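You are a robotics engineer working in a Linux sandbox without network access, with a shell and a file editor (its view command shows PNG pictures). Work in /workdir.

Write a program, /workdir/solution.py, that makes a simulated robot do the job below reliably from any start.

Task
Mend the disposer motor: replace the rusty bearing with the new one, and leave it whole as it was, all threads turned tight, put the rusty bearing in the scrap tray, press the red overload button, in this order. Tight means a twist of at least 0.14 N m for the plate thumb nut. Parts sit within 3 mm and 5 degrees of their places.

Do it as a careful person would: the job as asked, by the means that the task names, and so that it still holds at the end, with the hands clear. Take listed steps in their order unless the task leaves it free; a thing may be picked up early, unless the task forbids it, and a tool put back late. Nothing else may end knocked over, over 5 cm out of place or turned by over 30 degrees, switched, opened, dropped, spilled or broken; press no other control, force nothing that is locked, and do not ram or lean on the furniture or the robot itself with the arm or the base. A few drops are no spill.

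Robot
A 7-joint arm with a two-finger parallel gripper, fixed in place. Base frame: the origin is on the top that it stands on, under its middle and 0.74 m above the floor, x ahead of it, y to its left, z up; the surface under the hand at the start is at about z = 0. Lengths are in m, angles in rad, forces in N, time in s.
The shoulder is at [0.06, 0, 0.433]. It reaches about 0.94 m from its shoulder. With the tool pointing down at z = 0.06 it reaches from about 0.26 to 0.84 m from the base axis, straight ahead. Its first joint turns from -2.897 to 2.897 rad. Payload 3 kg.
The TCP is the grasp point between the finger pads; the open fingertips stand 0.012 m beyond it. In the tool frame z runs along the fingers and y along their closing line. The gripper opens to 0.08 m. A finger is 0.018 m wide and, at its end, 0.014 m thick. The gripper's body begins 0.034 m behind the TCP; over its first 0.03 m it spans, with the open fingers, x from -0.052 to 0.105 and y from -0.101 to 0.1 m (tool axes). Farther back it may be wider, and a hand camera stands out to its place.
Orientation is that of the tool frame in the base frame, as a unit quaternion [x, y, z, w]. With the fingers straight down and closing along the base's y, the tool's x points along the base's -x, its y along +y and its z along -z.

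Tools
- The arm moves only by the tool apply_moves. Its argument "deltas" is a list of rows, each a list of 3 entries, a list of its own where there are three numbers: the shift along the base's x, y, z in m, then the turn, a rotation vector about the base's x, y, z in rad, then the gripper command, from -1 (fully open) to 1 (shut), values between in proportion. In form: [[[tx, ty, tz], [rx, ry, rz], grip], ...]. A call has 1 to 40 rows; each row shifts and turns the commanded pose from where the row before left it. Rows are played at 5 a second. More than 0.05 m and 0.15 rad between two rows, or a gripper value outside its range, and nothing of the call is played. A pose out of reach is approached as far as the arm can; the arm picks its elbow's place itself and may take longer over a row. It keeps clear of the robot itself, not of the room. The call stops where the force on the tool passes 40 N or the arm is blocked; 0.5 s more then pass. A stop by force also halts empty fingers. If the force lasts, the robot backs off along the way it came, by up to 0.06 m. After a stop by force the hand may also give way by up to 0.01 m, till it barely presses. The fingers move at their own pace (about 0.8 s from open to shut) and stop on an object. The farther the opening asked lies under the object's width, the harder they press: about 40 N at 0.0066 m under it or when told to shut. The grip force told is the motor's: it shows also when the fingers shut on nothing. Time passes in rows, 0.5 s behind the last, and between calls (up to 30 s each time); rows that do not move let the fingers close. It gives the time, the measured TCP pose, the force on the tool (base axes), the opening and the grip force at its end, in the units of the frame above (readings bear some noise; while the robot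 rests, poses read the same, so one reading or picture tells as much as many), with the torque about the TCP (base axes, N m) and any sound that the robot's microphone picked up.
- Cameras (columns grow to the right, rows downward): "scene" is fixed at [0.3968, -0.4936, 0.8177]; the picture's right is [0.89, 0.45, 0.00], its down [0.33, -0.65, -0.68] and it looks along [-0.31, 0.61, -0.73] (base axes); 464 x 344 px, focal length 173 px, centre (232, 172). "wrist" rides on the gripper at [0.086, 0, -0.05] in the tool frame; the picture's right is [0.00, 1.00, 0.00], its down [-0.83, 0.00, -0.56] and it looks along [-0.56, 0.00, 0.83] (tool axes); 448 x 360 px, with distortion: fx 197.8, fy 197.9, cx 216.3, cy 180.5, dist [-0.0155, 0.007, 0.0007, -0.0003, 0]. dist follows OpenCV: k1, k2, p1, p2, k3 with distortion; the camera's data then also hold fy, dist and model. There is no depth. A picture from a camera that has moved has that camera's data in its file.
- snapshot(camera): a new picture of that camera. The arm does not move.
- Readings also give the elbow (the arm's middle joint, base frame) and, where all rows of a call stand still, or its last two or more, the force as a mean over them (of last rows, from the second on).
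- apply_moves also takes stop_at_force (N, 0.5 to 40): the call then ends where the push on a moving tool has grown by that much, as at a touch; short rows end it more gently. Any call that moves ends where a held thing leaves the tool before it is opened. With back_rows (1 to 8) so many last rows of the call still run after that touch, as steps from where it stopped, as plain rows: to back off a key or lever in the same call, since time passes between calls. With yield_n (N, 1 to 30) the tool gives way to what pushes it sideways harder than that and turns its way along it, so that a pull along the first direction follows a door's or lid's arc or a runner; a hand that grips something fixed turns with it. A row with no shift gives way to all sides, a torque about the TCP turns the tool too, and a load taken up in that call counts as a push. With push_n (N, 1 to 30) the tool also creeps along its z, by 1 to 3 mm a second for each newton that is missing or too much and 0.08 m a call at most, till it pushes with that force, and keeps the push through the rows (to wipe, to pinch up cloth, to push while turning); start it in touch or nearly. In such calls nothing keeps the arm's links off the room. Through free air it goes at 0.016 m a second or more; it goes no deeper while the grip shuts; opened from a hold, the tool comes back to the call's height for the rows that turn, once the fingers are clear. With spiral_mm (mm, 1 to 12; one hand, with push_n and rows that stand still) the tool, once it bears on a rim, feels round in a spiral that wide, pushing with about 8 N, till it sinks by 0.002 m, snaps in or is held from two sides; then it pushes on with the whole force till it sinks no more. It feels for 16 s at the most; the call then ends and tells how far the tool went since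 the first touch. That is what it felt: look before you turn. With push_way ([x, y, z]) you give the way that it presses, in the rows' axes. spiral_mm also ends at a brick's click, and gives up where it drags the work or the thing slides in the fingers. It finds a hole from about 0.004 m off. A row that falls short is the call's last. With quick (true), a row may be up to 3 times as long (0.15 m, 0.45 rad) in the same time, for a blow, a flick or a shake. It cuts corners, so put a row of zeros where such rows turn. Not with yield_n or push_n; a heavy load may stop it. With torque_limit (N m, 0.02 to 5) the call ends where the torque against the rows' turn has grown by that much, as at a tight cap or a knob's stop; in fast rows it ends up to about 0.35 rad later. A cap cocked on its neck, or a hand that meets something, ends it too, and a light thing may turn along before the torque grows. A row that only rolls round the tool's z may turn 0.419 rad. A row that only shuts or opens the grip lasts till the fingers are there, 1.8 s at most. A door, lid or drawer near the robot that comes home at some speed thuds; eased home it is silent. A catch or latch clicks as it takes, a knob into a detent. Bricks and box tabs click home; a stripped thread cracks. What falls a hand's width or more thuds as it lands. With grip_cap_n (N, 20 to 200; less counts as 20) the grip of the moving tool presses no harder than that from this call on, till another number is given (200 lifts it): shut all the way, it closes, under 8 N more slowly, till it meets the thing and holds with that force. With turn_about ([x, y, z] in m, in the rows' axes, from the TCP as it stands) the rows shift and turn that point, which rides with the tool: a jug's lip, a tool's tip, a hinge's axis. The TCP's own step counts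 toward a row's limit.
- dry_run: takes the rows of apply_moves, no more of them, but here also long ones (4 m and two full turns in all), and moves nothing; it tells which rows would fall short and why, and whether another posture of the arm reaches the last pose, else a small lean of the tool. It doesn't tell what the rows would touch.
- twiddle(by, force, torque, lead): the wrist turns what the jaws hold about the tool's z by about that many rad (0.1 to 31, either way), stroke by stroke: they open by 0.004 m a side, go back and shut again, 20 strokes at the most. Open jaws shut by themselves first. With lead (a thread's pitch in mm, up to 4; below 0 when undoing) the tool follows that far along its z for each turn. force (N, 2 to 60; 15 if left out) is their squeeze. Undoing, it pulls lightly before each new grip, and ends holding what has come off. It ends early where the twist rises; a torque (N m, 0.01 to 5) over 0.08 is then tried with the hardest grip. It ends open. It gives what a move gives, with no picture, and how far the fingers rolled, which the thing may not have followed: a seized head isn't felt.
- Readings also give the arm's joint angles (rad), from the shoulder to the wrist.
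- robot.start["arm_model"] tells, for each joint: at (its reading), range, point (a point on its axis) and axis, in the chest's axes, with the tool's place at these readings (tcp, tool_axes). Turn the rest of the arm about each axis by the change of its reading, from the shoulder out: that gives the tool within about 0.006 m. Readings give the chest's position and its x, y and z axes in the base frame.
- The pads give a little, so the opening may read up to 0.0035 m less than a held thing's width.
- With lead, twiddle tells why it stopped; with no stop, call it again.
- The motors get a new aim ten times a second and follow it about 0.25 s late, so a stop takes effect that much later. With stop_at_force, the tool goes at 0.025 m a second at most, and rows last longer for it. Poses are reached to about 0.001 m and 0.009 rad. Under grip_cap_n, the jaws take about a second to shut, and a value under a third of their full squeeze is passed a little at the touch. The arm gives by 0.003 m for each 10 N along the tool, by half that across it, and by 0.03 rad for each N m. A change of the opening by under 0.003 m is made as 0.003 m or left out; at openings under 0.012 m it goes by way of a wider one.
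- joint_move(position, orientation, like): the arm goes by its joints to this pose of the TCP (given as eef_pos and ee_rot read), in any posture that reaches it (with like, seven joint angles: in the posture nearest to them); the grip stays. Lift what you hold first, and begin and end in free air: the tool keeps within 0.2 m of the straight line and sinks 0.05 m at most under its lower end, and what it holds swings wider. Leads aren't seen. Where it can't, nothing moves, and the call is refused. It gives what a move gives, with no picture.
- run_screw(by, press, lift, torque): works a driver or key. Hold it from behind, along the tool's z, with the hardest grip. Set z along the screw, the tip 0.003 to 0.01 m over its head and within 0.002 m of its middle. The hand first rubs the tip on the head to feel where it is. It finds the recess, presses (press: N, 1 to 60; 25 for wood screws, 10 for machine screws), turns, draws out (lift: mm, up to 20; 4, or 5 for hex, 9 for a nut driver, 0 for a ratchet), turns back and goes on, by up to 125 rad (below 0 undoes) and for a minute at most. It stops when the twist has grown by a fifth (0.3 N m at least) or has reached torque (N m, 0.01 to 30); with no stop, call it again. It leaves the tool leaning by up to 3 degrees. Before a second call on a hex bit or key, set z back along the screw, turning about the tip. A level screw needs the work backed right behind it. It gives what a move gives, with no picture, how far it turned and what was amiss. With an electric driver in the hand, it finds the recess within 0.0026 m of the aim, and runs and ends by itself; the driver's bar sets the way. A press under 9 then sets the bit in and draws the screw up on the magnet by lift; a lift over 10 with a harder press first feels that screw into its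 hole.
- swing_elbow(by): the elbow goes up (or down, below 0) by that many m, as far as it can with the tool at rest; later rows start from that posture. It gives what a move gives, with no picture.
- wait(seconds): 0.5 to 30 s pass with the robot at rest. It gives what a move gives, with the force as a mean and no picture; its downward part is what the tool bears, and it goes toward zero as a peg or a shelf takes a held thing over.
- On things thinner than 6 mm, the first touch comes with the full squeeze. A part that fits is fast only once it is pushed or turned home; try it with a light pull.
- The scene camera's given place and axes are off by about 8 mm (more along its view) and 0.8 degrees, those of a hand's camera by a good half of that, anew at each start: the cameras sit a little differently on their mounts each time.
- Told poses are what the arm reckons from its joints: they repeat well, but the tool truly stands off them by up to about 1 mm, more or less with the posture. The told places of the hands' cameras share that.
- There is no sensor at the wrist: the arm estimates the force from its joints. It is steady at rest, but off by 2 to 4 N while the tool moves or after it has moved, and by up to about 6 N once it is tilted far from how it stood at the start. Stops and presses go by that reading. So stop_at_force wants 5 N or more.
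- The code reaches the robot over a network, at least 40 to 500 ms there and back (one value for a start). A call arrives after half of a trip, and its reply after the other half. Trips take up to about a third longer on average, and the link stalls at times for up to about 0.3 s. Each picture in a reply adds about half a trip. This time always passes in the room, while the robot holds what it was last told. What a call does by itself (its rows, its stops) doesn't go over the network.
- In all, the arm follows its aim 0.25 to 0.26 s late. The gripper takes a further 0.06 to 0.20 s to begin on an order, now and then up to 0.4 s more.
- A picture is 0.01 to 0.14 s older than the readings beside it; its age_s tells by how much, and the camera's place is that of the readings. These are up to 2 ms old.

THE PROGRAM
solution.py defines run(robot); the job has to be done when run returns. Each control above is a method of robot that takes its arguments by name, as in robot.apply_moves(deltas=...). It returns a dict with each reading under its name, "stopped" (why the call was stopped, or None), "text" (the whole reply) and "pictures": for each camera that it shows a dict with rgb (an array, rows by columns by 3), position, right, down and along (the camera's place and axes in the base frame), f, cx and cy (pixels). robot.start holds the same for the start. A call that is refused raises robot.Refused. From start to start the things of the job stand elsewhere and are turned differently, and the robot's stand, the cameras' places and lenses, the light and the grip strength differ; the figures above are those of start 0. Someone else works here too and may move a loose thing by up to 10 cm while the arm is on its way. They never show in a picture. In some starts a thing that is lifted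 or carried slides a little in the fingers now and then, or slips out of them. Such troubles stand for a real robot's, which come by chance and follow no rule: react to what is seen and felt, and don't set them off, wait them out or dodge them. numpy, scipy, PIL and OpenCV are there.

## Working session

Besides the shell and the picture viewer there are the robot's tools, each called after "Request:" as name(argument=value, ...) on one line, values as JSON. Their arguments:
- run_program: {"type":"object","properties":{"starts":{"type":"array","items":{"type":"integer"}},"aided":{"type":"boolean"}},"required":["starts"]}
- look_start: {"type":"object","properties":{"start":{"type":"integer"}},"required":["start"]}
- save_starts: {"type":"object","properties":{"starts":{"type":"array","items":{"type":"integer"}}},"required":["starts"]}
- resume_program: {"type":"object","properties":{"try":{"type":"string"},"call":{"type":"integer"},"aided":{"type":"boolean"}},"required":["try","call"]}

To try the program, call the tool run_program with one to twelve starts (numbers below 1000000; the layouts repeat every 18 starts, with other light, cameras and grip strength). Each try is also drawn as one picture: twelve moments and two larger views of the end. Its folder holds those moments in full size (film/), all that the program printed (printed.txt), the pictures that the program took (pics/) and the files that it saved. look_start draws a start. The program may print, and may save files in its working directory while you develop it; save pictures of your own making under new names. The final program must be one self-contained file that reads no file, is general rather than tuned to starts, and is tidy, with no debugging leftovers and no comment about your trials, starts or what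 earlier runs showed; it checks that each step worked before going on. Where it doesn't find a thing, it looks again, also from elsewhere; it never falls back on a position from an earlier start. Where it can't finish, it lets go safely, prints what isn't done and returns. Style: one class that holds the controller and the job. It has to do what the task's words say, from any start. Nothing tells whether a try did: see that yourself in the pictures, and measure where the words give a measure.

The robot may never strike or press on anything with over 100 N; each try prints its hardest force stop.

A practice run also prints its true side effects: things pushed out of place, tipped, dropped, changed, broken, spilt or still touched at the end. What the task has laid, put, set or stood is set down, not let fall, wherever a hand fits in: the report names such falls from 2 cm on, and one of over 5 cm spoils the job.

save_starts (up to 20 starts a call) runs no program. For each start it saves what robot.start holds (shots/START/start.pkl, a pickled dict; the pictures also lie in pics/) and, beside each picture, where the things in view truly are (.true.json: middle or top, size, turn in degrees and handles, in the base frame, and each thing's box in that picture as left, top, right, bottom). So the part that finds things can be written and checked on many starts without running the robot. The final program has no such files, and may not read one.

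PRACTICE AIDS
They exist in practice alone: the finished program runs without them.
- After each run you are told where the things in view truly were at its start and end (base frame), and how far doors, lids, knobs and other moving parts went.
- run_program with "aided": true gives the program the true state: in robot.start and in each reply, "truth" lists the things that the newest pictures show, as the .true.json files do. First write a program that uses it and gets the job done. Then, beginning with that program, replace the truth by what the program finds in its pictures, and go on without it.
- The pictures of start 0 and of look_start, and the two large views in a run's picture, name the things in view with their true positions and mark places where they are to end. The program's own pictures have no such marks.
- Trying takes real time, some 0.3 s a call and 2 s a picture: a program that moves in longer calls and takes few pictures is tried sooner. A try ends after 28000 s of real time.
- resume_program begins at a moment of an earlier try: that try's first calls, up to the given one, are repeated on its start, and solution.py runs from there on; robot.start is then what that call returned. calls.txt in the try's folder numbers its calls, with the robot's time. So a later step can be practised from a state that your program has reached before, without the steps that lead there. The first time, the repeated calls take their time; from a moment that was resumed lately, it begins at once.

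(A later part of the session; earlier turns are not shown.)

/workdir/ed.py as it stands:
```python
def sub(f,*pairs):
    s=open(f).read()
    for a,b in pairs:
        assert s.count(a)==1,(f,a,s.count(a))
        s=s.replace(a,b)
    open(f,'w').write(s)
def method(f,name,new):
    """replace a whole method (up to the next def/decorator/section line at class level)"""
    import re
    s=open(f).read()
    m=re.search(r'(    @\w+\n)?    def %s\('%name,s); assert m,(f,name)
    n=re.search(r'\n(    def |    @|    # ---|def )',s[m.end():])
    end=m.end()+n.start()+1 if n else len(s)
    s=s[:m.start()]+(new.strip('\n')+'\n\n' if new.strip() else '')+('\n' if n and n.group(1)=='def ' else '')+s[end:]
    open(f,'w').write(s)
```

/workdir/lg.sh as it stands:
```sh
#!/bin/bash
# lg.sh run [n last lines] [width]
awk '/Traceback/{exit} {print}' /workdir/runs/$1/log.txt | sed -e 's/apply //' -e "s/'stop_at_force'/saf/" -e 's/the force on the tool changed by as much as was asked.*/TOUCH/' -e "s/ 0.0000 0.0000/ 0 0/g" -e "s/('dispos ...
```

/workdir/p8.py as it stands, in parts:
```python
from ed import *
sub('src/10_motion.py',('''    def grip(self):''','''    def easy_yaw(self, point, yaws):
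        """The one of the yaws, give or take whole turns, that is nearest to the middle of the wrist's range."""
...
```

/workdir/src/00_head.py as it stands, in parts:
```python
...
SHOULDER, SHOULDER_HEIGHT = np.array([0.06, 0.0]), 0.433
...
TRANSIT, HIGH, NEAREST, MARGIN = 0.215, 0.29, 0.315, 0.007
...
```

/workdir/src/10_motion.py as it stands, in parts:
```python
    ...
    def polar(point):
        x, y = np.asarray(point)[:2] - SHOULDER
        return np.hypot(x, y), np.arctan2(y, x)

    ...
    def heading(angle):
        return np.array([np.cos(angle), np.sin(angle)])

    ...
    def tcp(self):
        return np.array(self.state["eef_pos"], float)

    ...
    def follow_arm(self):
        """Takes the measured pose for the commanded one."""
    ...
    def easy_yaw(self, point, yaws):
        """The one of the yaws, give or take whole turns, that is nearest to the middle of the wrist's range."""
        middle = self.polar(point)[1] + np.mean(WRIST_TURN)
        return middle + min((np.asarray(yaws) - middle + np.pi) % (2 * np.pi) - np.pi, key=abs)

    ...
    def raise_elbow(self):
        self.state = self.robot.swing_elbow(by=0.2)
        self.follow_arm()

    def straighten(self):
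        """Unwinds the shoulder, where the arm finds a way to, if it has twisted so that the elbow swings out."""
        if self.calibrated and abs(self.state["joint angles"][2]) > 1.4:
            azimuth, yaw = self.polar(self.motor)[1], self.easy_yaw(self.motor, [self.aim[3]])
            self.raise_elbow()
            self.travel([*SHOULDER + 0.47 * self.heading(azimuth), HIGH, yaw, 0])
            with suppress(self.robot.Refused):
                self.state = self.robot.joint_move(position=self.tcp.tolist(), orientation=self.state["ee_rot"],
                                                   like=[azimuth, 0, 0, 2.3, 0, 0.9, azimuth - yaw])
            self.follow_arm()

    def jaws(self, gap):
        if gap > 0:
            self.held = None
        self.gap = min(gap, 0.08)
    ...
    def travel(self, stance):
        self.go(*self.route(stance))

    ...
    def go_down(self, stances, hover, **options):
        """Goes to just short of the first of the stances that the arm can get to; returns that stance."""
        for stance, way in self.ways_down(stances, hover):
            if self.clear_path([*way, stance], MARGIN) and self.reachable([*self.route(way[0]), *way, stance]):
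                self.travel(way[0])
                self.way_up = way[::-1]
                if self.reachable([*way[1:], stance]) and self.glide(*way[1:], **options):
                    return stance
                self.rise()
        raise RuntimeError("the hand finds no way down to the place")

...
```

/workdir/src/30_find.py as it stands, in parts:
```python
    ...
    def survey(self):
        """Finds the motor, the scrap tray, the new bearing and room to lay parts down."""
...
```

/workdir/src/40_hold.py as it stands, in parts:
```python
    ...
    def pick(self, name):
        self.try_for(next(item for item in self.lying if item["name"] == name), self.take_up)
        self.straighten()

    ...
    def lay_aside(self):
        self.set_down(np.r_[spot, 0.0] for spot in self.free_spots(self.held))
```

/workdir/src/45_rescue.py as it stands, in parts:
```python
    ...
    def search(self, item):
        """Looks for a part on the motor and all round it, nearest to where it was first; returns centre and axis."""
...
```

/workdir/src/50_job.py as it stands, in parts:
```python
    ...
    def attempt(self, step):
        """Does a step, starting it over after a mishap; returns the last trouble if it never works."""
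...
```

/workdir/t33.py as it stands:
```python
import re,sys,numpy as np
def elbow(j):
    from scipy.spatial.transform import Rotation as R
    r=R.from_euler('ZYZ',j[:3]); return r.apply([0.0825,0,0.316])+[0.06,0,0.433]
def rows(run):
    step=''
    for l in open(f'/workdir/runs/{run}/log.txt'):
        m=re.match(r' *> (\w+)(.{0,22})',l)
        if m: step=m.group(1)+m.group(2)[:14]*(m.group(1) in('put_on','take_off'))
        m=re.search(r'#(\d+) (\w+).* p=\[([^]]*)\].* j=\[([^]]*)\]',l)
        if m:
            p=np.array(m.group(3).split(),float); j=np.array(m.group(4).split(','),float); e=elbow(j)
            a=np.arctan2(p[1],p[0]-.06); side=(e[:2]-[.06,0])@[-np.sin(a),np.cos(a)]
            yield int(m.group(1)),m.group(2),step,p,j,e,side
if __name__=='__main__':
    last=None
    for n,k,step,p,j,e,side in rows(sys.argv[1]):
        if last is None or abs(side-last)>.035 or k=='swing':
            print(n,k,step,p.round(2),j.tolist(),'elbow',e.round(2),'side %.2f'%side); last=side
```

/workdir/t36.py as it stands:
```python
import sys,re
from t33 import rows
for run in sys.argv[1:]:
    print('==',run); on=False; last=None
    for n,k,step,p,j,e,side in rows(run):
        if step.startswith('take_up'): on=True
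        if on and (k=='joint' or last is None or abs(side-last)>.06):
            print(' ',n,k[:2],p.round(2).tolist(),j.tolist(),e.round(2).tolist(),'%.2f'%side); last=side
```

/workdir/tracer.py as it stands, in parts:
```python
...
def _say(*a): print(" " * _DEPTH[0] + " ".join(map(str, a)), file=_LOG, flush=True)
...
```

Request:
run_program(starts=[0,1,2,3,4,7,8,9,10,12,13,14])

```text
start 0: the program ran to its end; ended at 59 s after 41 calls; force stops 0; side effects: none; picture: runs/031_start0/film.png
truly, at the start (base frame, m): jammed disposer motor middle [0.482, 0.182, 0.083], turned -43.0 degrees; new bearing middle [0.244, 0.137, 0.01], turned -11.0 degrees; motor end plate middle [0.482, 0.182, 0.16], turned -43.0 degrees; plate thumb nut middle [0.432, 0.228, 0.16], turned -43.0 degrees; plate thumb nut middle [0.533, 0.135, 0.16], turned -43.0 degrees; jam scrap top [0.708, 0.22, 0.004], turned 19.0 degrees; red overload button middle [0.469, 0.123, 0.153], slid to -0.0 (shut 0.0, open 0.004); grinding chamber leaflet middle [0.615, 0.578, 0.813], turned 0.0 degrees
truly, at the end (base frame, m): jammed disposer motor middle [0.482, 0.182, 0.083], turned -43.0 degrees; new bearing middle [0.522, -0.026, 0.006], turned 13.0 degrees; motor end plate middle [0.482, 0.182, 0.16], turned -43.0 degrees; plate thumb nut middle [0.432, 0.228, 0.16], turned -43.0 degrees; plate thumb nut middle [0.533, 0.135, 0.16], turned -43.0 degrees; jam scrap top [0.708, 0.22, 0.004], turned 19.0 degrees; scrap tray middle [0.708, 0.22, 0.011], turned 19.0 degrees; spare bearing tray middle [0.244, 0.137, 0.006], turned -11.0 degrees
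truly, parts that move: red overload button slides from 0 (shut) to 4 (open) mm: -0 at the start, -0 to -0 on the way, -0 at the end

start 1: the program ran to its end; ended at 41 s after 25 calls; force stops 0; side effects: none; picture: runs/031_start1/film.png
truly, at the start (base frame, m): jammed disposer motor middle [0.46, 0.064, 0.083], turned -6.0 degrees; new bearing middle [0.256, 0.088, 0.01], turned 1.0 degrees; motor end plate middle [0.46, 0.064, 0.16], turned -6.0 degrees; plate thumb nut middle [0.391, 0.071, 0.16], turned -6.0 degrees; plate thumb nut middle [0.528, 0.057, 0.16], turned -6.0 degrees; jam scrap top [0.665, 0.113, 0.004], turned -21.0 degrees; red overload button middle [0.484, 0.009, 0.153], slid to -0.0 (shut 0.0, open 0.004)
truly, at the end (base frame, m): jammed disposer motor middle [0.46, 0.064, 0.083], turned -6.0 degrees; new bearing middle [0.238, 0.064, 0.01], turned 0.0 degrees; motor end plate middle [0.46, 0.064, 0.16], turned -6.0 degrees; plate thumb nut middle [0.391, 0.071, 0.16], turned -6.0 degrees; jam scrap top [0.665, 0.113, 0.004], turned -21.0 degrees; spare bearing tray middle [0.256, 0.088, 0.006], turned 1.0 degrees; blue work t-shirt middle [0.402, 0.377, 0.04], its own corners (two of the hem, then the upper outer ends) [[0.392, 0.26, 0.002], [0.383, 0.388, 0.002], [0.506, 0.276, 0.002], [0.331, 0.304, 0.001]], the middle of its top edge [0.426, 0.51, 0.005], 13% lying open; scrap tray middle [0.665, 0.113, 0.011], turned -21.0 degrees
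truly, parts that move: red overload button slides from 0 (shut) to 4 (open) mm: -0 at the start, -0 to -0 on the way, -0 at the end
EXC RuntimeError('the new bearing does not lie flat')

start 2: the program ran to its end; ended at 83 s after 57 calls; force stops 0; side effects: none; picture: runs/031_start2/film.png
truly, at the start (base frame, m): jammed disposer motor middle [0.272, 0.494, 0.083], turned 55.0 degrees; new bearing middle [0.057, 0.248, 0.01], turned 36.0 degrees; motor end plate middle [0.272, 0.494, 0.16], turned 55.0 degrees; plate thumb nut middle [0.232, 0.438, 0.16], turned 55.0 degrees; plate thumb nut middle [0.312, 0.55, 0.16], turned 55.0 degrees; jam scrap top [0.371, 0.698, 0.004], turned 66.0 degrees
truly, at the end (base frame, m): jammed disposer motor middle [0.272, 0.494, 0.083], turned 55.0 degrees; new bearing middle [0.431, 0.35, 0.006], turned 13.0 degrees; motor end plate middle [0.272, 0.494, 0.16], turned 55.0 degrees; plate thumb nut middle [0.232, 0.438, 0.16], turned 55.0 degrees; plate thumb nut middle [0.312, 0.55, 0.16], turned 55.0 degrees; jam scrap top [0.371, 0.698, 0.004], turned 66.0 degrees; scrap tray middle [0.371, 0.698, 0.011], turned 66.0 degrees; spare bearing tray middle [0.057, 0.248, 0.006], turned 36.0 degrees
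truly, parts that move: red overload button slides from 0 (shut) to 4 (open) mm: -0 at the start, -0 to -0 on the way, -0 at the end

start 3: the program ran to its end; ended at 61 s after 39 calls; force stops 0; side effects: none; picture: runs/031_start3/film.png
truly, at the start (base frame, m): jammed disposer motor middle [0.48, 0.222, 0.083], turned -4.0 degrees; new bearing middle [0.219, 0.144, 0.01], turned 2.0 degrees; motor end plate middle [0.48, 0.222, 0.16], turned -4.0 degrees; plate thumb nut middle [0.411, 0.226, 0.16], turned -4.0 degrees; plate thumb nut middle [0.549, 0.217, 0.16], turned -4.0 degrees; jam scrap top [0.713, 0.228, 0.004], turned -20.0 degrees; red overload button middle [0.507, 0.168, 0.153], slid to -0.0 (shut 0.0, open 0.004)
truly, at the end (base frame, m): jammed disposer motor middle [0.48, 0.222, 0.083], turned -4.0 degrees; new bearing middle [0.658, 0.102, 0.006], turned -153.0 degrees; motor end plate middle [0.48, 0.222, 0.16], turned -4.0 degrees; plate thumb nut middle [0.549, 0.217, 0.16], turned -4.0 degrees; jam scrap top [0.713, 0.228, 0.004], turned -20.0 degrees; scrap tray middle [0.713, 0.228, 0.011], turned -20.0 degrees; disposer motor leaflet middle [0.735, 0.458, 0.133], turned -6.0 degrees
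truly, parts that move: red overload button slides from 0 (shut) to 4 (open) mm: -0 at the start, -0 to -0 on the way, -0 at the end

start 4: the program ran to its end; ended at 72 s after 44 calls; force stops 0; side effects: none; picture: runs/031_start4/film.png
truly, at the start (base frame, m): jammed disposer motor middle [0.183, 0.42, 0.083], turned 59.0 degrees; new bearing middle [-0.057, 0.262, 0.01], turned 17.0 degrees; motor end plate middle [0.183, 0.42, 0.16], turned 59.0 degrees; plate thumb nut middle [0.148, 0.361, 0.16], turned 59.0 degrees; plate thumb nut middle [0.219, 0.479, 0.16], turned 59.0 degrees; jam scrap top [0.348, 0.56, 0.004], turned 64.0 degrees; blue work t-shirt middle [-0.159, 0.515, 0.04], its own corners (two of the hem, then the upper outer ends) [[-0.084, 0.425, 0.002], [-0.18, 0.51, 0.002], [-0.015, 0.518, 0.002], [-0.158, 0.414, 0.001]], the middle of its top edge [-0.237, 0.626, 0.005], 13% lying open; grinding chamber leaflet middle [-0.081, 0.738, 0.813], turned 45.0 degrees
truly, at the end (base frame, m): jammed disposer motor middle [0.183, 0.42, 0.083], turned 59.0 degrees; new bearing middle [0.336, 0.265, 0.006], turned -160.0 degrees; motor end plate middle [0.183, 0.42, 0.16], turned 59.0 degrees; plate thumb nut middle [0.148, 0.361, 0.16], turned 59.0 degrees; plate thumb nut middle [0.219, 0.479, 0.16], turned 59.0 degrees; jam scrap top [0.348, 0.56, 0.004], turned 64.0 degrees; scrap tray middle [0.348, 0.56, 0.011], turned 64.0 degrees; spare bearing tray middle [-0.057, 0.262, 0.006], turned 17.0 degrees
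truly, parts that move: red overload button slides from 0 (shut) to 4 (open) mm: -0 at the start, -0 to -0 on the way, -0 at the end

start 7: the program ran to its end; ended at 70 s after 41 calls; force stops 0; side effects: none; picture: runs/031_start7/film.png
truly, at the start (base frame, m): jammed disposer motor middle [0.505, 0.115, 0.083], turned -5.0 degrees; new bearing middle [0.284, 0.132, 0.01], turned -34.0 degrees; motor end plate middle [0.505, 0.115, 0.16], turned -5.0 degrees; plate thumb nut middle [0.436, 0.12, 0.16], turned -5.0 degrees; plate thumb nut middle [0.574, 0.109, 0.16], turned -5.0 degrees; jam scrap top [0.779, 0.049, 0.004], turned 31.0 degrees; red overload button middle [0.531, 0.06, 0.153], slid to -0.0 (shut 0.0, open 0.004)
truly, at the end (base frame, m): jammed disposer motor middle [0.505, 0.115, 0.083], turned -5.0 degrees; new bearing middle [0.664, -0.03, 0.006], turned -120.0 degrees; motor end plate middle [0.505, 0.115, 0.16], turned -5.0 degrees; plate thumb nut middle [0.574, 0.109, 0.16], turned -5.0 degrees; jam scrap top [0.779, 0.049, 0.004], turned 31.0 degrees; scrap tray middle [0.779, 0.049, 0.011], turned 31.0 degrees; disposer motor leaflet middle [0.757, 0.336, 0.133], turned 0.0 degrees
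truly, parts that move: red overload button slides from 0 (shut) to 4 (open) mm: -0 at the start, -0 to -0 on the way, -0 at the end

start 8: the program ran to its end; ended at 67 s after 45 calls; force stops 0; side effects: none; picture: runs/031_start8/film.png
truly, at the start (base frame, m): jammed disposer motor middle [0.523, 0.099, 0.083], turned -55.0 degrees; new bearing middle [0.239, 0.109, 0.01], turned -17.0 degrees; motor end plate middle [0.523, 0.099, 0.16], turned -55.0 degrees; plate thumb nut middle [0.483, 0.155, 0.16], turned -55.0 degrees; plate thumb nut middle [0.563, 0.043, 0.16], turned -55.0 degrees; jam scrap top [0.753, 0.209, 0.004], turned 5.0 degrees; red overload button middle [0.498, 0.044, 0.153], slid to -0.0 (shut 0.0, open 0.004)
truly, at the end (base frame, m): jammed disposer motor middle [0.523, 0.099, 0.083], turned -55.0 degrees; new bearing middle [0.579, -0.101, 0.006], turned -52.0 degrees; motor end plate middle [0.523, 0.099, 0.16], turned -55.0 degrees; plate thumb nut middle [0.563, 0.043, 0.16], turned -55.0 degrees; jam scrap top [0.753, 0.209, 0.004], turned 5.0 degrees; red overload button middle [0.498, 0.044, 0.153], slid to -0.0 (shut 0.0, open 0.004); scrap tray middle [0.753, 0.209, 0.011], turned 5.0 degrees
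truly, parts that move: red overload button slides from 0 (shut) to 4 (open) mm: -0 at the start, -0 to -0 on the way, -0 at the end

start 9: the program ran to its end; ended at 64 s after 42 calls; force stops 0; side effects: none; picture: runs/031_start9/film.png
truly, at the start (base frame, m): jammed disposer motor middle [0.411, -0.142, 0.083], turned -64.0 degrees; new bearing middle [0.3, 0.056, 0.01], turned -16.0 degrees; motor end plate middle [0.411, -0.142, 0.16], turned -64.0 degrees; plate thumb nut middle [0.381, -0.08, 0.16], turned -64.0 degrees; plate thumb nut middle [0.442, -0.203, 0.16], turned -64.0 degrees; jam scrap top [0.627, -0.295, 0.004], turned -14.0 degrees; red overload button middle [0.378, -0.191, 0.153], slid to -0.0 (shut 0.0, open 0.004)
truly, at the end (base frame, m): jammed disposer motor middle [0.411, -0.142, 0.083], turned -64.0 degrees; new bearing middle [0.299, -0.326, 0.006], turned 179.0 degrees; motor end plate middle [0.411, -0.142, 0.16], turned -64.0 degrees; plate thumb nut middle [0.442, -0.203, 0.16], turned -64.0 degrees; jam scrap top [0.627, -0.295, 0.004], turned -14.0 degrees; red overload button middle [0.378, -0.191, 0.153], slid to -0.0 (shut 0.0, open 0.004); scrap tray middle [0.627, -0.295, 0.011], turned -14.0 degrees; spare bearing tray middle [0.3, 0.056, 0.006], turned -16.0 degrees
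truly, parts that move: red overload button slides from 0 (shut) to 4 (open) mm: -0 at the start, -0 to -0 on the way, -0 at the end

start 10: the program ran to its end; ended at 70 s after 57 calls; force stops 0; side effects: none; picture: runs/031_start10/film.png
truly, at the start (base frame, m): jammed disposer motor middle [0.399, 0.15, 0.083], turned -6.0 degrees; new bearing middle [0.204, 0.156, 0.01], turned -4.0 degrees; motor end plate middle [0.399, 0.15, 0.16], turned -6.0 degrees; plate thumb nut middle [0.33, 0.157, 0.16], turned -6.0 degrees; plate thumb nut middle [0.467, 0.143, 0.16], turned -6.0 degrees; jam scrap top [0.629, 0.212, 0.004], turned -47.0 degrees; red overload button middle [0.423, 0.095, 0.153], slid to -0.0 (shut 0.0, open 0.004)
truly, at the end (base frame, m): jammed disposer motor middle [0.399, 0.15, 0.083], turned -6.0 degrees; new bearing middle [0.478, -0.05, 0.006], turned -165.0 degrees; motor end plate middle [0.399, 0.15, 0.16], turned -6.0 degrees; plate thumb nut middle [0.467, 0.143, 0.16], turned -6.0 degrees; jam scrap top [0.629, 0.212, 0.004], turned -47.0 degrees; red overload button middle [0.423, 0.095, 0.153], slid to -0.0 (shut 0.0, open 0.004); scrap tray middle [0.629, 0.212, 0.011], turned -47.0 degrees; spare bearing tray middle [0.204, 0.156, 0.006], turned -4.0 degrees
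truly, parts that move: red overload button slides from 0 (shut) to 4 (open) mm: -0 at the start, -0 to -0 on the way, -0 at the end

start 12: the program ran to its end; ended at 71 s after 41 calls; force stops 0; side effects: none; picture: runs/031_start12/film.png
truly, at the start (base frame, m): jammed disposer motor middle [0.493, 0.15, 0.083], turned -37.0 degrees; new bearing middle [0.204, 0.082, 0.01], turned -17.0 degrees; motor end plate middle [0.493, 0.15, 0.16], turned -37.0 degrees; plate thumb nut middle [0.438, 0.191, 0.16], turned -37.0 degrees; plate thumb nut middle [0.548, 0.108, 0.16], turned -37.0 degrees; jam scrap top [0.77, 0.13, 0.004], turned 36.0 degrees; red overload button middle [0.486, 0.09, 0.153], slid to -0.0 (shut 0.0, open 0.004)
truly, at the end (base frame, m): jammed disposer motor middle [0.493, 0.15, 0.083], turned -37.0 degrees; new bearing middle [0.508, -0.068, 0.006], turned -23.0 degrees; motor end plate middle [0.493, 0.15, 0.16], turned -37.0 degrees; plate thumb nut middle [0.548, 0.108, 0.16], turned -37.0 degrees; red overload button middle [0.486, 0.09, 0.153], slid to -0.0 (shut 0.0, open 0.004); scrap tray middle [0.77, 0.13, 0.011], turned 36.0 degrees; spare bearing tray middle [0.204, 0.082, 0.006], turned -17.0 degrees
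truly, parts that move: red overload button slides from 0 (shut) to 4 (open) mm: -0 at the start, -0 to -0 on the way, -0 at the end

start 13: the program ran to its end; ended at 75 s after 42 calls; force stops 0; side effects: none; picture: runs/031_start13/film.png
truly, at the start (base frame, m): jammed disposer motor middle [0.407, 0.145, 0.083], turned 2.0 degrees; new bearing middle [0.198, 0.175, 0.01], turned 3.0 degrees; motor end plate middle [0.407, 0.145, 0.16], turned 2.0 degrees; plate thumb nut middle [0.338, 0.143, 0.16], turned 2.0 degrees; plate thumb nut middle [0.476, 0.148, 0.16], turned 2.0 degrees; jam scrap top [0.65, 0.169, 0.004], turned 8.0 degrees; red overload button middle [0.438, 0.095, 0.153], slid to -0.0 (shut 0.0, open 0.004); grinding chamber leaflet middle [0.465, 0.579, 0.813], turned 0.0 degrees
truly, at the end (base frame, m): jammed disposer motor middle [0.407, 0.145, 0.083], turned 2.0 degrees; new bearing middle [0.478, -0.056, 0.006], turned -152.0 degrees; motor end plate middle [0.407, 0.145, 0.16], turned 2.0 degrees; plate thumb nut middle [0.476, 0.148, 0.16], turned 2.0 degrees; jam scrap top [0.65, 0.169, 0.004], turned 8.0 degrees; red overload button middle [0.438, 0.095, 0.153], slid to -0.0 (shut 0.0, open 0.004); scrap tray middle [0.65, 0.169, 0.011], turned 8.0 degrees; spare bearing tray middle [0.198, 0.175, 0.006], turned 3.0 degrees
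truly, parts that move: red overload button slides from 0 (shut) to 4 (open) mm: -0 at the start, -0 to -0 on the way, -0 at the end

start 14: the program ran to its end; ended at 57 s after 40 calls; force stops 0; side effects: none; picture: runs/031_start14/film.png
truly, at the start (base frame, m): jammed disposer motor middle [0.516, 0.197, 0.083], turned 19.0 degrees; new bearing middle [0.191, 0.181, 0.01], turned 28.0 degrees; motor end plate middle [0.516, 0.197, 0.16], turned 19.0 degrees; plate thumb nut middle [0.451, 0.174, 0.16], turned 19.0 degrees; plate thumb nut middle [0.582, 0.22, 0.16], turned 19.0 degrees; jam scrap top [0.774, 0.2, 0.004], turned -38.0 degrees; red overload button middle [0.562, 0.158, 0.153], slid to -0.0 (shut 0.0, open 0.004)
truly, at the end (base frame, m): jammed disposer motor middle [0.516, 0.197, 0.083], turned 19.0 degrees; new bearing middle [0.677, 0.052, 0.006], turned 28.0 degrees; motor end plate middle [0.516, 0.197, 0.16], turned 19.0 degrees; plate thumb nut middle [0.582, 0.22, 0.16], turned 19.0 degrees; jam scrap top [0.774, 0.2, 0.004], turned -38.0 degrees; red overload button middle [0.562, 0.158, 0.153], slid to -0.0 (shut 0.0, open 0.004); scrap tray middle [0.774, 0.2, 0.011], turned -38.0 degrees; disposer motor leaflet middle [0.742, 0.468, 0.133], turned 1.0 degrees
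truly, parts that move: red overload button slides from 0 (shut) to 4 (open) mm: -0 at the start, -0 to -0 on the way, -0 at the end
```

```bash
cd /workdir && python3 t36.py 031_start{0,1,2,3,4,7,8,9,10,12,13,14} | sed 's/, /,/g' | awk '/==/{printf "\n%s ",$2;next}{printf "| %s %s %s %s ",$2,$3,$4,$6}' | cut -c1-520; echo; for s in 0 1 2 3 4 7 8 9 10 12 13 14; do grep -m1 "< go_down" runs/031_start$s/log.txt; done; ./lg.sh 031_start1 22 200
```

```text
031_start0 | ap [0.5,0.14,0.25] [0.0,0.1,0.3,2.5,-0.0,0.5,-3.1] -0.01 
031_start1 | ap [0.46,0.02,0.25] [-0.1,-0.1,0.2,2.7,0.0,0.5,-3.1] 0.01 | ap [0.25,0.09,0.08] [-0.1,0.4,0.4,2.9,-1.3,0.5,0.4] -0.07 
031_start2 | ap [0.25,0.32,0.29] [0.6,0.0,0.4,2.4,-0.0,1.3,0.0] -0.00 | ap [0.06,0.25,0.09] [1.0,0.5,0.4,2.6,-0.4,0.8,0.3] -0.09 | ap [0.43,0.35,0.21] [0.6,0.6,0.3,1.8,-0.4,1.5,-0.2] -0.01 
031_start3 | ap [0.5,0.18,0.25] [-0.6,0.2,0.9,2.5,-0.3,0.6,-2.9] -0.06 | ap [0.29,0.21,0.22] [-0.4,-0.2,1.2,2.8,0.4,0.7,-3.3] 0.06 | ap [0.22,0.14,0.09] [0.2,0.4,0.2,2.9,-1.1,0.1,-2.2] -0.09 | ap [0.29,0.21,0.22] [-0.4,-0.2,1.2,2.8,0.4,0.7,-3.3] 0.06 | ap [0.66,0.1,0.22] [-0.3,0.5,0.4,2.1,0.0,0.4,-0.9] -0.07 
031_start4 | ap [0.23,0.41,0.25] [0.8,0.0,0.4,2.6,-0.0,0.5,-3.1] 0.00 | ap [-0.08,0.28,0.22] [0.1,0.6,1.6,2.8,-0.8,0.9,-2.2] -0.19 | sw [-0.07,0.29,0.22] [-0.1,0.3,2.0,2.8,-0.2,0.7,-2.6] -0.09 | jo [0.19,0.45,0.29] [1.0,-0.0,0.3,2.5,-0.0,0.7,-3.4] 0.00 
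031_start7 | ap [0.52,0.07,0.25] [-0.4,0.1,0.6,2.5,-0.1,0.5,-3.0] -0.01 | ap [0.33,0.16,0.21] [-0.2,-0.2,0.8,2.9,0.7,0.5,-2.3] 0.05 | ap [0.28,0.13,0.08] [0.0,0.5,0.5,3.0,0.3,-0.3,-2.2] -0.08 | ap [0.33,0.16,0.22] [-0.3,-0.3,1.0,2.9,0.7,0.5,-2.3] 0.08 | ap [0.66,-0.03,0.21] [-0.5,0.5,0.4,2.1,-0.2,0.6,-0.8] -0.07 
031_start8 | ap [0.53,0.06,0.25] [-0.8,0.2,0.9,2.5,-0.2,0.6,-2.9] -0.05 | ap [0.33,0.16,0.22] [-0.9,-0.2,1.5,2.7,0.3,0.9,-0.3] 0.07 | ap [0.24,0.11,0.09] [-1.6,-0.5,2.5,2.9,1.0,0.5,-0.7] 0.15 | ap [0.24,0.11,0.02] [-1.6,-0.9,2.6,2.7,1.4,0.6,-1.0] 0.22 | sw [0.33,0.16,0.22] [-0.9,-0.2,1.5,2.7,0.2,0.9,-0.2] 0.07 | ap [0.52,0.1,0.29] [-1.0,-0.0,1.2,2.5,0.0,0.7,-0.4] -0.00 | jo [0.52,0.1,0.29] [-0.6,-0.0,0.8,2.5,0.0,0.7,-0.4] -0.00 | ap [0.58,-0.1,0.21] [-0.7,0.5,0.5,2.0,-0.3,1.1,0.1] -0.07 
031_start9 | ap [0.4,-0.18,0.25] [-0.7,-0.1,0.2,2.8,0.0,0.5,-3.1] 0.01 | ap [0.3,-0.33,0.01] [-1.2,0.8,0.2,2.5,0.3,-0.2,-1.2] -0.06 | ap [0.3,-0.32,0.22] [-1.1,0.0,0.2,2.8,0.3,0.3,-1.1] 0.00 
031_start10 | ap [0.42,0.11,0.25] [0.5,-0.1,-0.2,2.8,-0.1,0.5,-3.1] -0.01 | ap [0.48,-0.05,0.06] [0.6,0.7,-0.6,2.4,1.8,0.5,-2.4] 0.13 | ap [0.48,-0.05,0.21] [0.9,0.1,-1.0,2.7,1.0,0.4,-1.7] 0.03 
031_start12 | ap [0.51,0.11,0.25] [-0.1,0.1,0.3,2.5,-0.0,0.5,-3.1] -0.01 
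031_start13 | ap [0.42,0.11,0.25] [0.6,-0.1,-0.4,2.8,-0.1,0.5,-3.0] -0.02 | ap [0.2,0.18,0.02] [0.5,0.8,0.4,2.8,0.8,-0.2,-3.3] -0.08 | ap [0.25,0.25,0.22] [0.8,-0.1,0.1,2.8,0.3,0.6,-2.8] 0.00 | ap [0.48,-0.06,0.02] [0.2,0.8,-0.1,2.3,1.9,0.3,-2.5] 0.08 | ap [0.48,-0.06,0.22] [0.3,0.1,-0.4,2.7,0.8,0.3,-1.5] 0.02 
031_start14 | ap [0.54,0.16,0.25] [-0.5,0.2,0.8,2.4,-0.3,0.6,-2.9] -0.05 | ap [0.19,0.18,0.09] [0.1,0.5,0.6,2.8,-0.7,0.6,0.5] -0.13 | ap [0.24,0.26,0.22] [-0.3,0.2,1.2,2.6,-0.2,1.0,0.2] -0.06 

 < go_down [0.2391 0.1345 0.0197 0.7000 0.2500]
 < go_down [0.2520 0.0899 0.0204 1.2000 0.4000]
 < go_down [0.0558 0.2480 0.0208 1.6000 0.7000]
 < go_down [0.2184 0.1432 0.0197 3.7000 -0.2500]
 < go_down [-0.0617 0.2589 0.0197 4.7000 -0.2500]
 < go_down [0.2833 0.1327 0.0188 2.3000 -0.1200]
 < go_down [0.2373 0.1079 0.0204 0.6000 0.4000]
 < go_down [0.2982 0.0588 0.0188 2.8000 -0.1200]
 < go_down [0.2029 0.1560 0.0197 3.6000 -0.2500]
 < go_down [0.2033 0.0825 0.0207 0.4000 0.5500]
 < go_down [0.1955 0.1753 0.0197 3.4000 -0.2500]
 < go_down [0.1889 0.1823 0.0207 0.9000 0.5500]
  fit (view17) d= [-0.1, -0.2, 0.0, 0.5, -1.3, 0.8] 0.77
  fit (view9,view11,view13,view15,view17) d= [-0.2, -0.7, 0.0, -0.6, -2.6, 1.9] 0.72
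 sightings view3 ((0.4349,[0.2519 0.0897 0.0010 0 0 0.0000]))
 sightings view5 ()
 sightings view7 ((0.3921,[0.2562 0.0883 0.0002 0 0 0.0000]))
 < agreed_sighting (0.8269,[0.2519 0.0897 0.0010 0 0 0.0000])
> take_up {name:new bearing,pose:[0.2519 0.0897 0.0040 0 0 0.0000],lost:False,misses:()}
 #18 t=31 n=3  p=[0.4624 0.0194 0.2494] f=[0.9,3.1,0.2] tz=-0.08 gap=0.049 j=[-0.1,-0.1,0.2,2.7,0.0,0.5,-3.1]
 #19 dry every row is in reach
 #20 t=36 n=18  p=[0.2463 0.2547 0.2149] f=[0.8,0.6,1.3] tz=-0.05 gap=0.049 j=[-0.3,-0.1,1.3,2.7,0.0,0.8,-0.3]
 #21 dry every row is in reach
 #22 t=39 n=7  p=[0.2516 0.0909 0.0848] f=[2.3,0.9,-0.5] tz=-0.04 gap=0.049 j=[-0.1,0.4,0.4,2.9,-1.3,0.5,0.4]
 < go_down [0.2520 0.0899 0.0204 1.2000 0.4000]
 #23 snap
 sightings view23 ((0.7988,[0.2562 0.0877 0.0050 0 0 0.0000]))
 > close_on {name:new bearing,pose:[0.2562 0.0877 0.0040 0 0 0.0000],lost:False,misses:()} view23 1.2 0.4
  fit (view23) d= [0.1, 0.2, 0.3, 0.0, 0.0, 0.0] 0.82
  #24 t=41 n=2  p=[0.2560 0.0888 0.0450] f=[-0.4,0.9,2.6] tz=-0.01 gap=0.049 j=[-0.1,0.6,0.3,2.8,-1.4,0.5,0.5]
  #25 snap
  fit (view23,view25) d= [-0.1, -0.2, 0.5, 0.0, 0.0, 0.0] 0.42
  !! close_on RuntimeError('the new bearing does not lie flat')
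 !! take_up RuntimeError('the new bearing does not lie flat')
```

```bash
cd /workdir && python3 - <<'E'
import glob,os,numpy as np,re
from t33 import rows
for d in sorted(glob.glob('runs/02[3478]_start*')):
    run=os.path.basename(d)
    R=list(rows(run)); t=open(d+'/log.txt').read()
    m=re.search(r'> take_up \{name:new bearing.*?#(\d+) ',t,re.S)
    if not m: continue
    n=int(m.group(1)); A=[r for r in R if r[0]>=n][:3]
    pre=[r for r in R if r[0]<n]
    print(run[1:].replace('start',''),'j3:',[float(a[4][2]) for a in A],'j7',[float(a[4][6]) for a in A[:2]],'max before',max(abs(r[4][2]) for r in pre),end=' | ')
E
```

```text
23_1 j3: [0.1, 0.5, 2.4] j7 [0.0, -0.5] max before 1.2 | 23_6 j3: [-0.2, 0.3, 0.2] j7 [-0.1, 0.1] max before 1.0 | 23_7 j3: [-0.3, 0.1, 2.2] j7 [-0.1, -0.9] max before 0.8 | 24_37 j3: [0.5, 0.9, 2.4] j7 [-0.7, -2.5] max before 1.0 | 24_38 j3: [0.9, 1.4, 0.6] j7 [-1.0, -3.2] max before 0.9 | 24_39 j3: [1.7, 1.1, 2.2] j7 [-1.2, -2.9] max before 2.7 | 24_42 j3: [0.1, 0.3, 0.2] j7 [-0.8, -0.0] max before 1.1 | 24_43 j3: [0.6, 0.9, 2.5] j7 [-0.8, -1.2] max before 1.2 | 24_44 j3: [0.1, 0.6, 2.4] j7 [-0.8, -2.5] max before 0.7 | 24_45 j3: [0.1, 0.5, 2.3] j7 [-0.8, -1.1] max before 0.5 | 24_46 j3: [0.5, 1.2, 2.4] j7 [-0.6, -2.6] max before 1.0 | 24_47 j3: [0.2, 1.9, 1.9] j7 [-0.8, -2.3] max before 0.9 | 24_49 j3: [0.5, 1.2, 2.4] j7 [-0.8, -2.8] max before 1.3 | 24_52 j3: [0.4, 1.8, 0.4] j7 [-0.6, -1.9] max before 1.0 | 24_53 j3: [0.3, 0.5, -0.3] j7 [0.0, -1.1] max before 1.0 | 27_0 j3: [2.4, 1.9, 1.9] j7 [-0.3, -1.6] max before 2.7 | 27_10 j3: [0.8, 0.6, 2.4] j7 [0.2, -2.4] max before 1.6 | 27_11 j3: [0.4, 0.5, -0.4] j7 [0.1, -3.1] max before 1.1 | 27_14 j3: [0.0, 0.3, 2.2] j7 [0.0, -2.6] max before 1.0 | 27_2 j3: [-0.3, -0.3, -0.0] j7 [-0.1, -3.3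] max before 1.2 | 27_3 j3: [-0.1, 0.0, 2.4] j7 [-0.0, -2.0] max before 1.2 | 27_4 j3: [-0.0, 1.6, 0.8] j7 [-0.0, -2.1] max before 1.2 | 27_6 j3: [0.2, 0.5, 0.3] j7 [0.1, 0.0] max before 1.2 | 27_8 j3: [0.2, 0.4, 2.3] j7 [0.1, -2.4] max before 1.1 | 28_1 j3: [-0.0, 0.2, 2.4] j7 [-0.0, -2.1] max before 1.0 | 28_10 j3: [0.2, 0.5, 2.4] j7 [0.1, -2.4] max before 1.2 | 28_12 j3: [-0.0, 0.4, -0.8] j7 [-0.0, 0.1] max before 1.0 | 28_13 j3: [0.6, 0.6, 2.2] j7 [0.1, -2.7] max before 0.9 | 28_15 j3: [-0.1, 0.2, 2.5] j7 [-0.0, -0.9] max before 0.6 | 28_16 j3: [0.5, 0.2, -0.1] j7 [0.1, -2.6] max before 1.3 | 28_17 j3: [0.6, 0.8, 0.0] j7 [0.1, -1.2] max before 0.9 | 28_3 j3: [0.1, 0.2, 2.4] j7 [0.0, -2.1] max before 1.2 | 28_7 j3: [0.4, 0.7, 2.4] j7 [0.1, -1.2] max before 1.0 | 28_8 j3: [0.0, 0.2, 2.3] j7 [0.0, -2.3] max before 1.1 | 
```

```bash
cd /workdir && python3 - <<'E'
from ed import *
f='src/10_motion.py'
method(f,'straighten','''    def straighten(self):
        """Unwinds the shoulder if it has twisted so that the elbow would swing out; tells whether the arm moved."""
        _, forward, twist = self.state["joint angles"][:3]
        if not self.calibrated or abs(twist) < (1.1 if forward < 0 else 2.0):
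            return False
        azimuth, yaw = self.polar(self.motor)[1], self.easy_yaw(self.motor, [self.aim[3]])
        self.raise_elbow()
        self.travel([*SHOULDER + 0.5 * self.heading(azimuth), HIGH, yaw, 0])
        with suppress(self.robot.Refused):
            self.state = self.robot.joint_move(position=self.tcp.tolist(), orientation=self.state["ee_rot"],
                                               like=[azimuth, 0.1, 0, 2.3, 0, 0.8, azimuth - yaw])
        self.follow_arm()
        return True
''')
sub(f,('''                self.travel(way[0])
''','''                self.travel(way[0])
                if self.straighten():
                    self.travel(way[0])
'''))
E
cat > e8.py <<'E'


def experiment(M):
    M.survey()
    def step():
        M.pick("new bearing")
        _say("R picked")
        M.lay_aside()
    print(M.attempt(step))
E
./build.sh dev e8.py
```

```text
1740 solution.py
```

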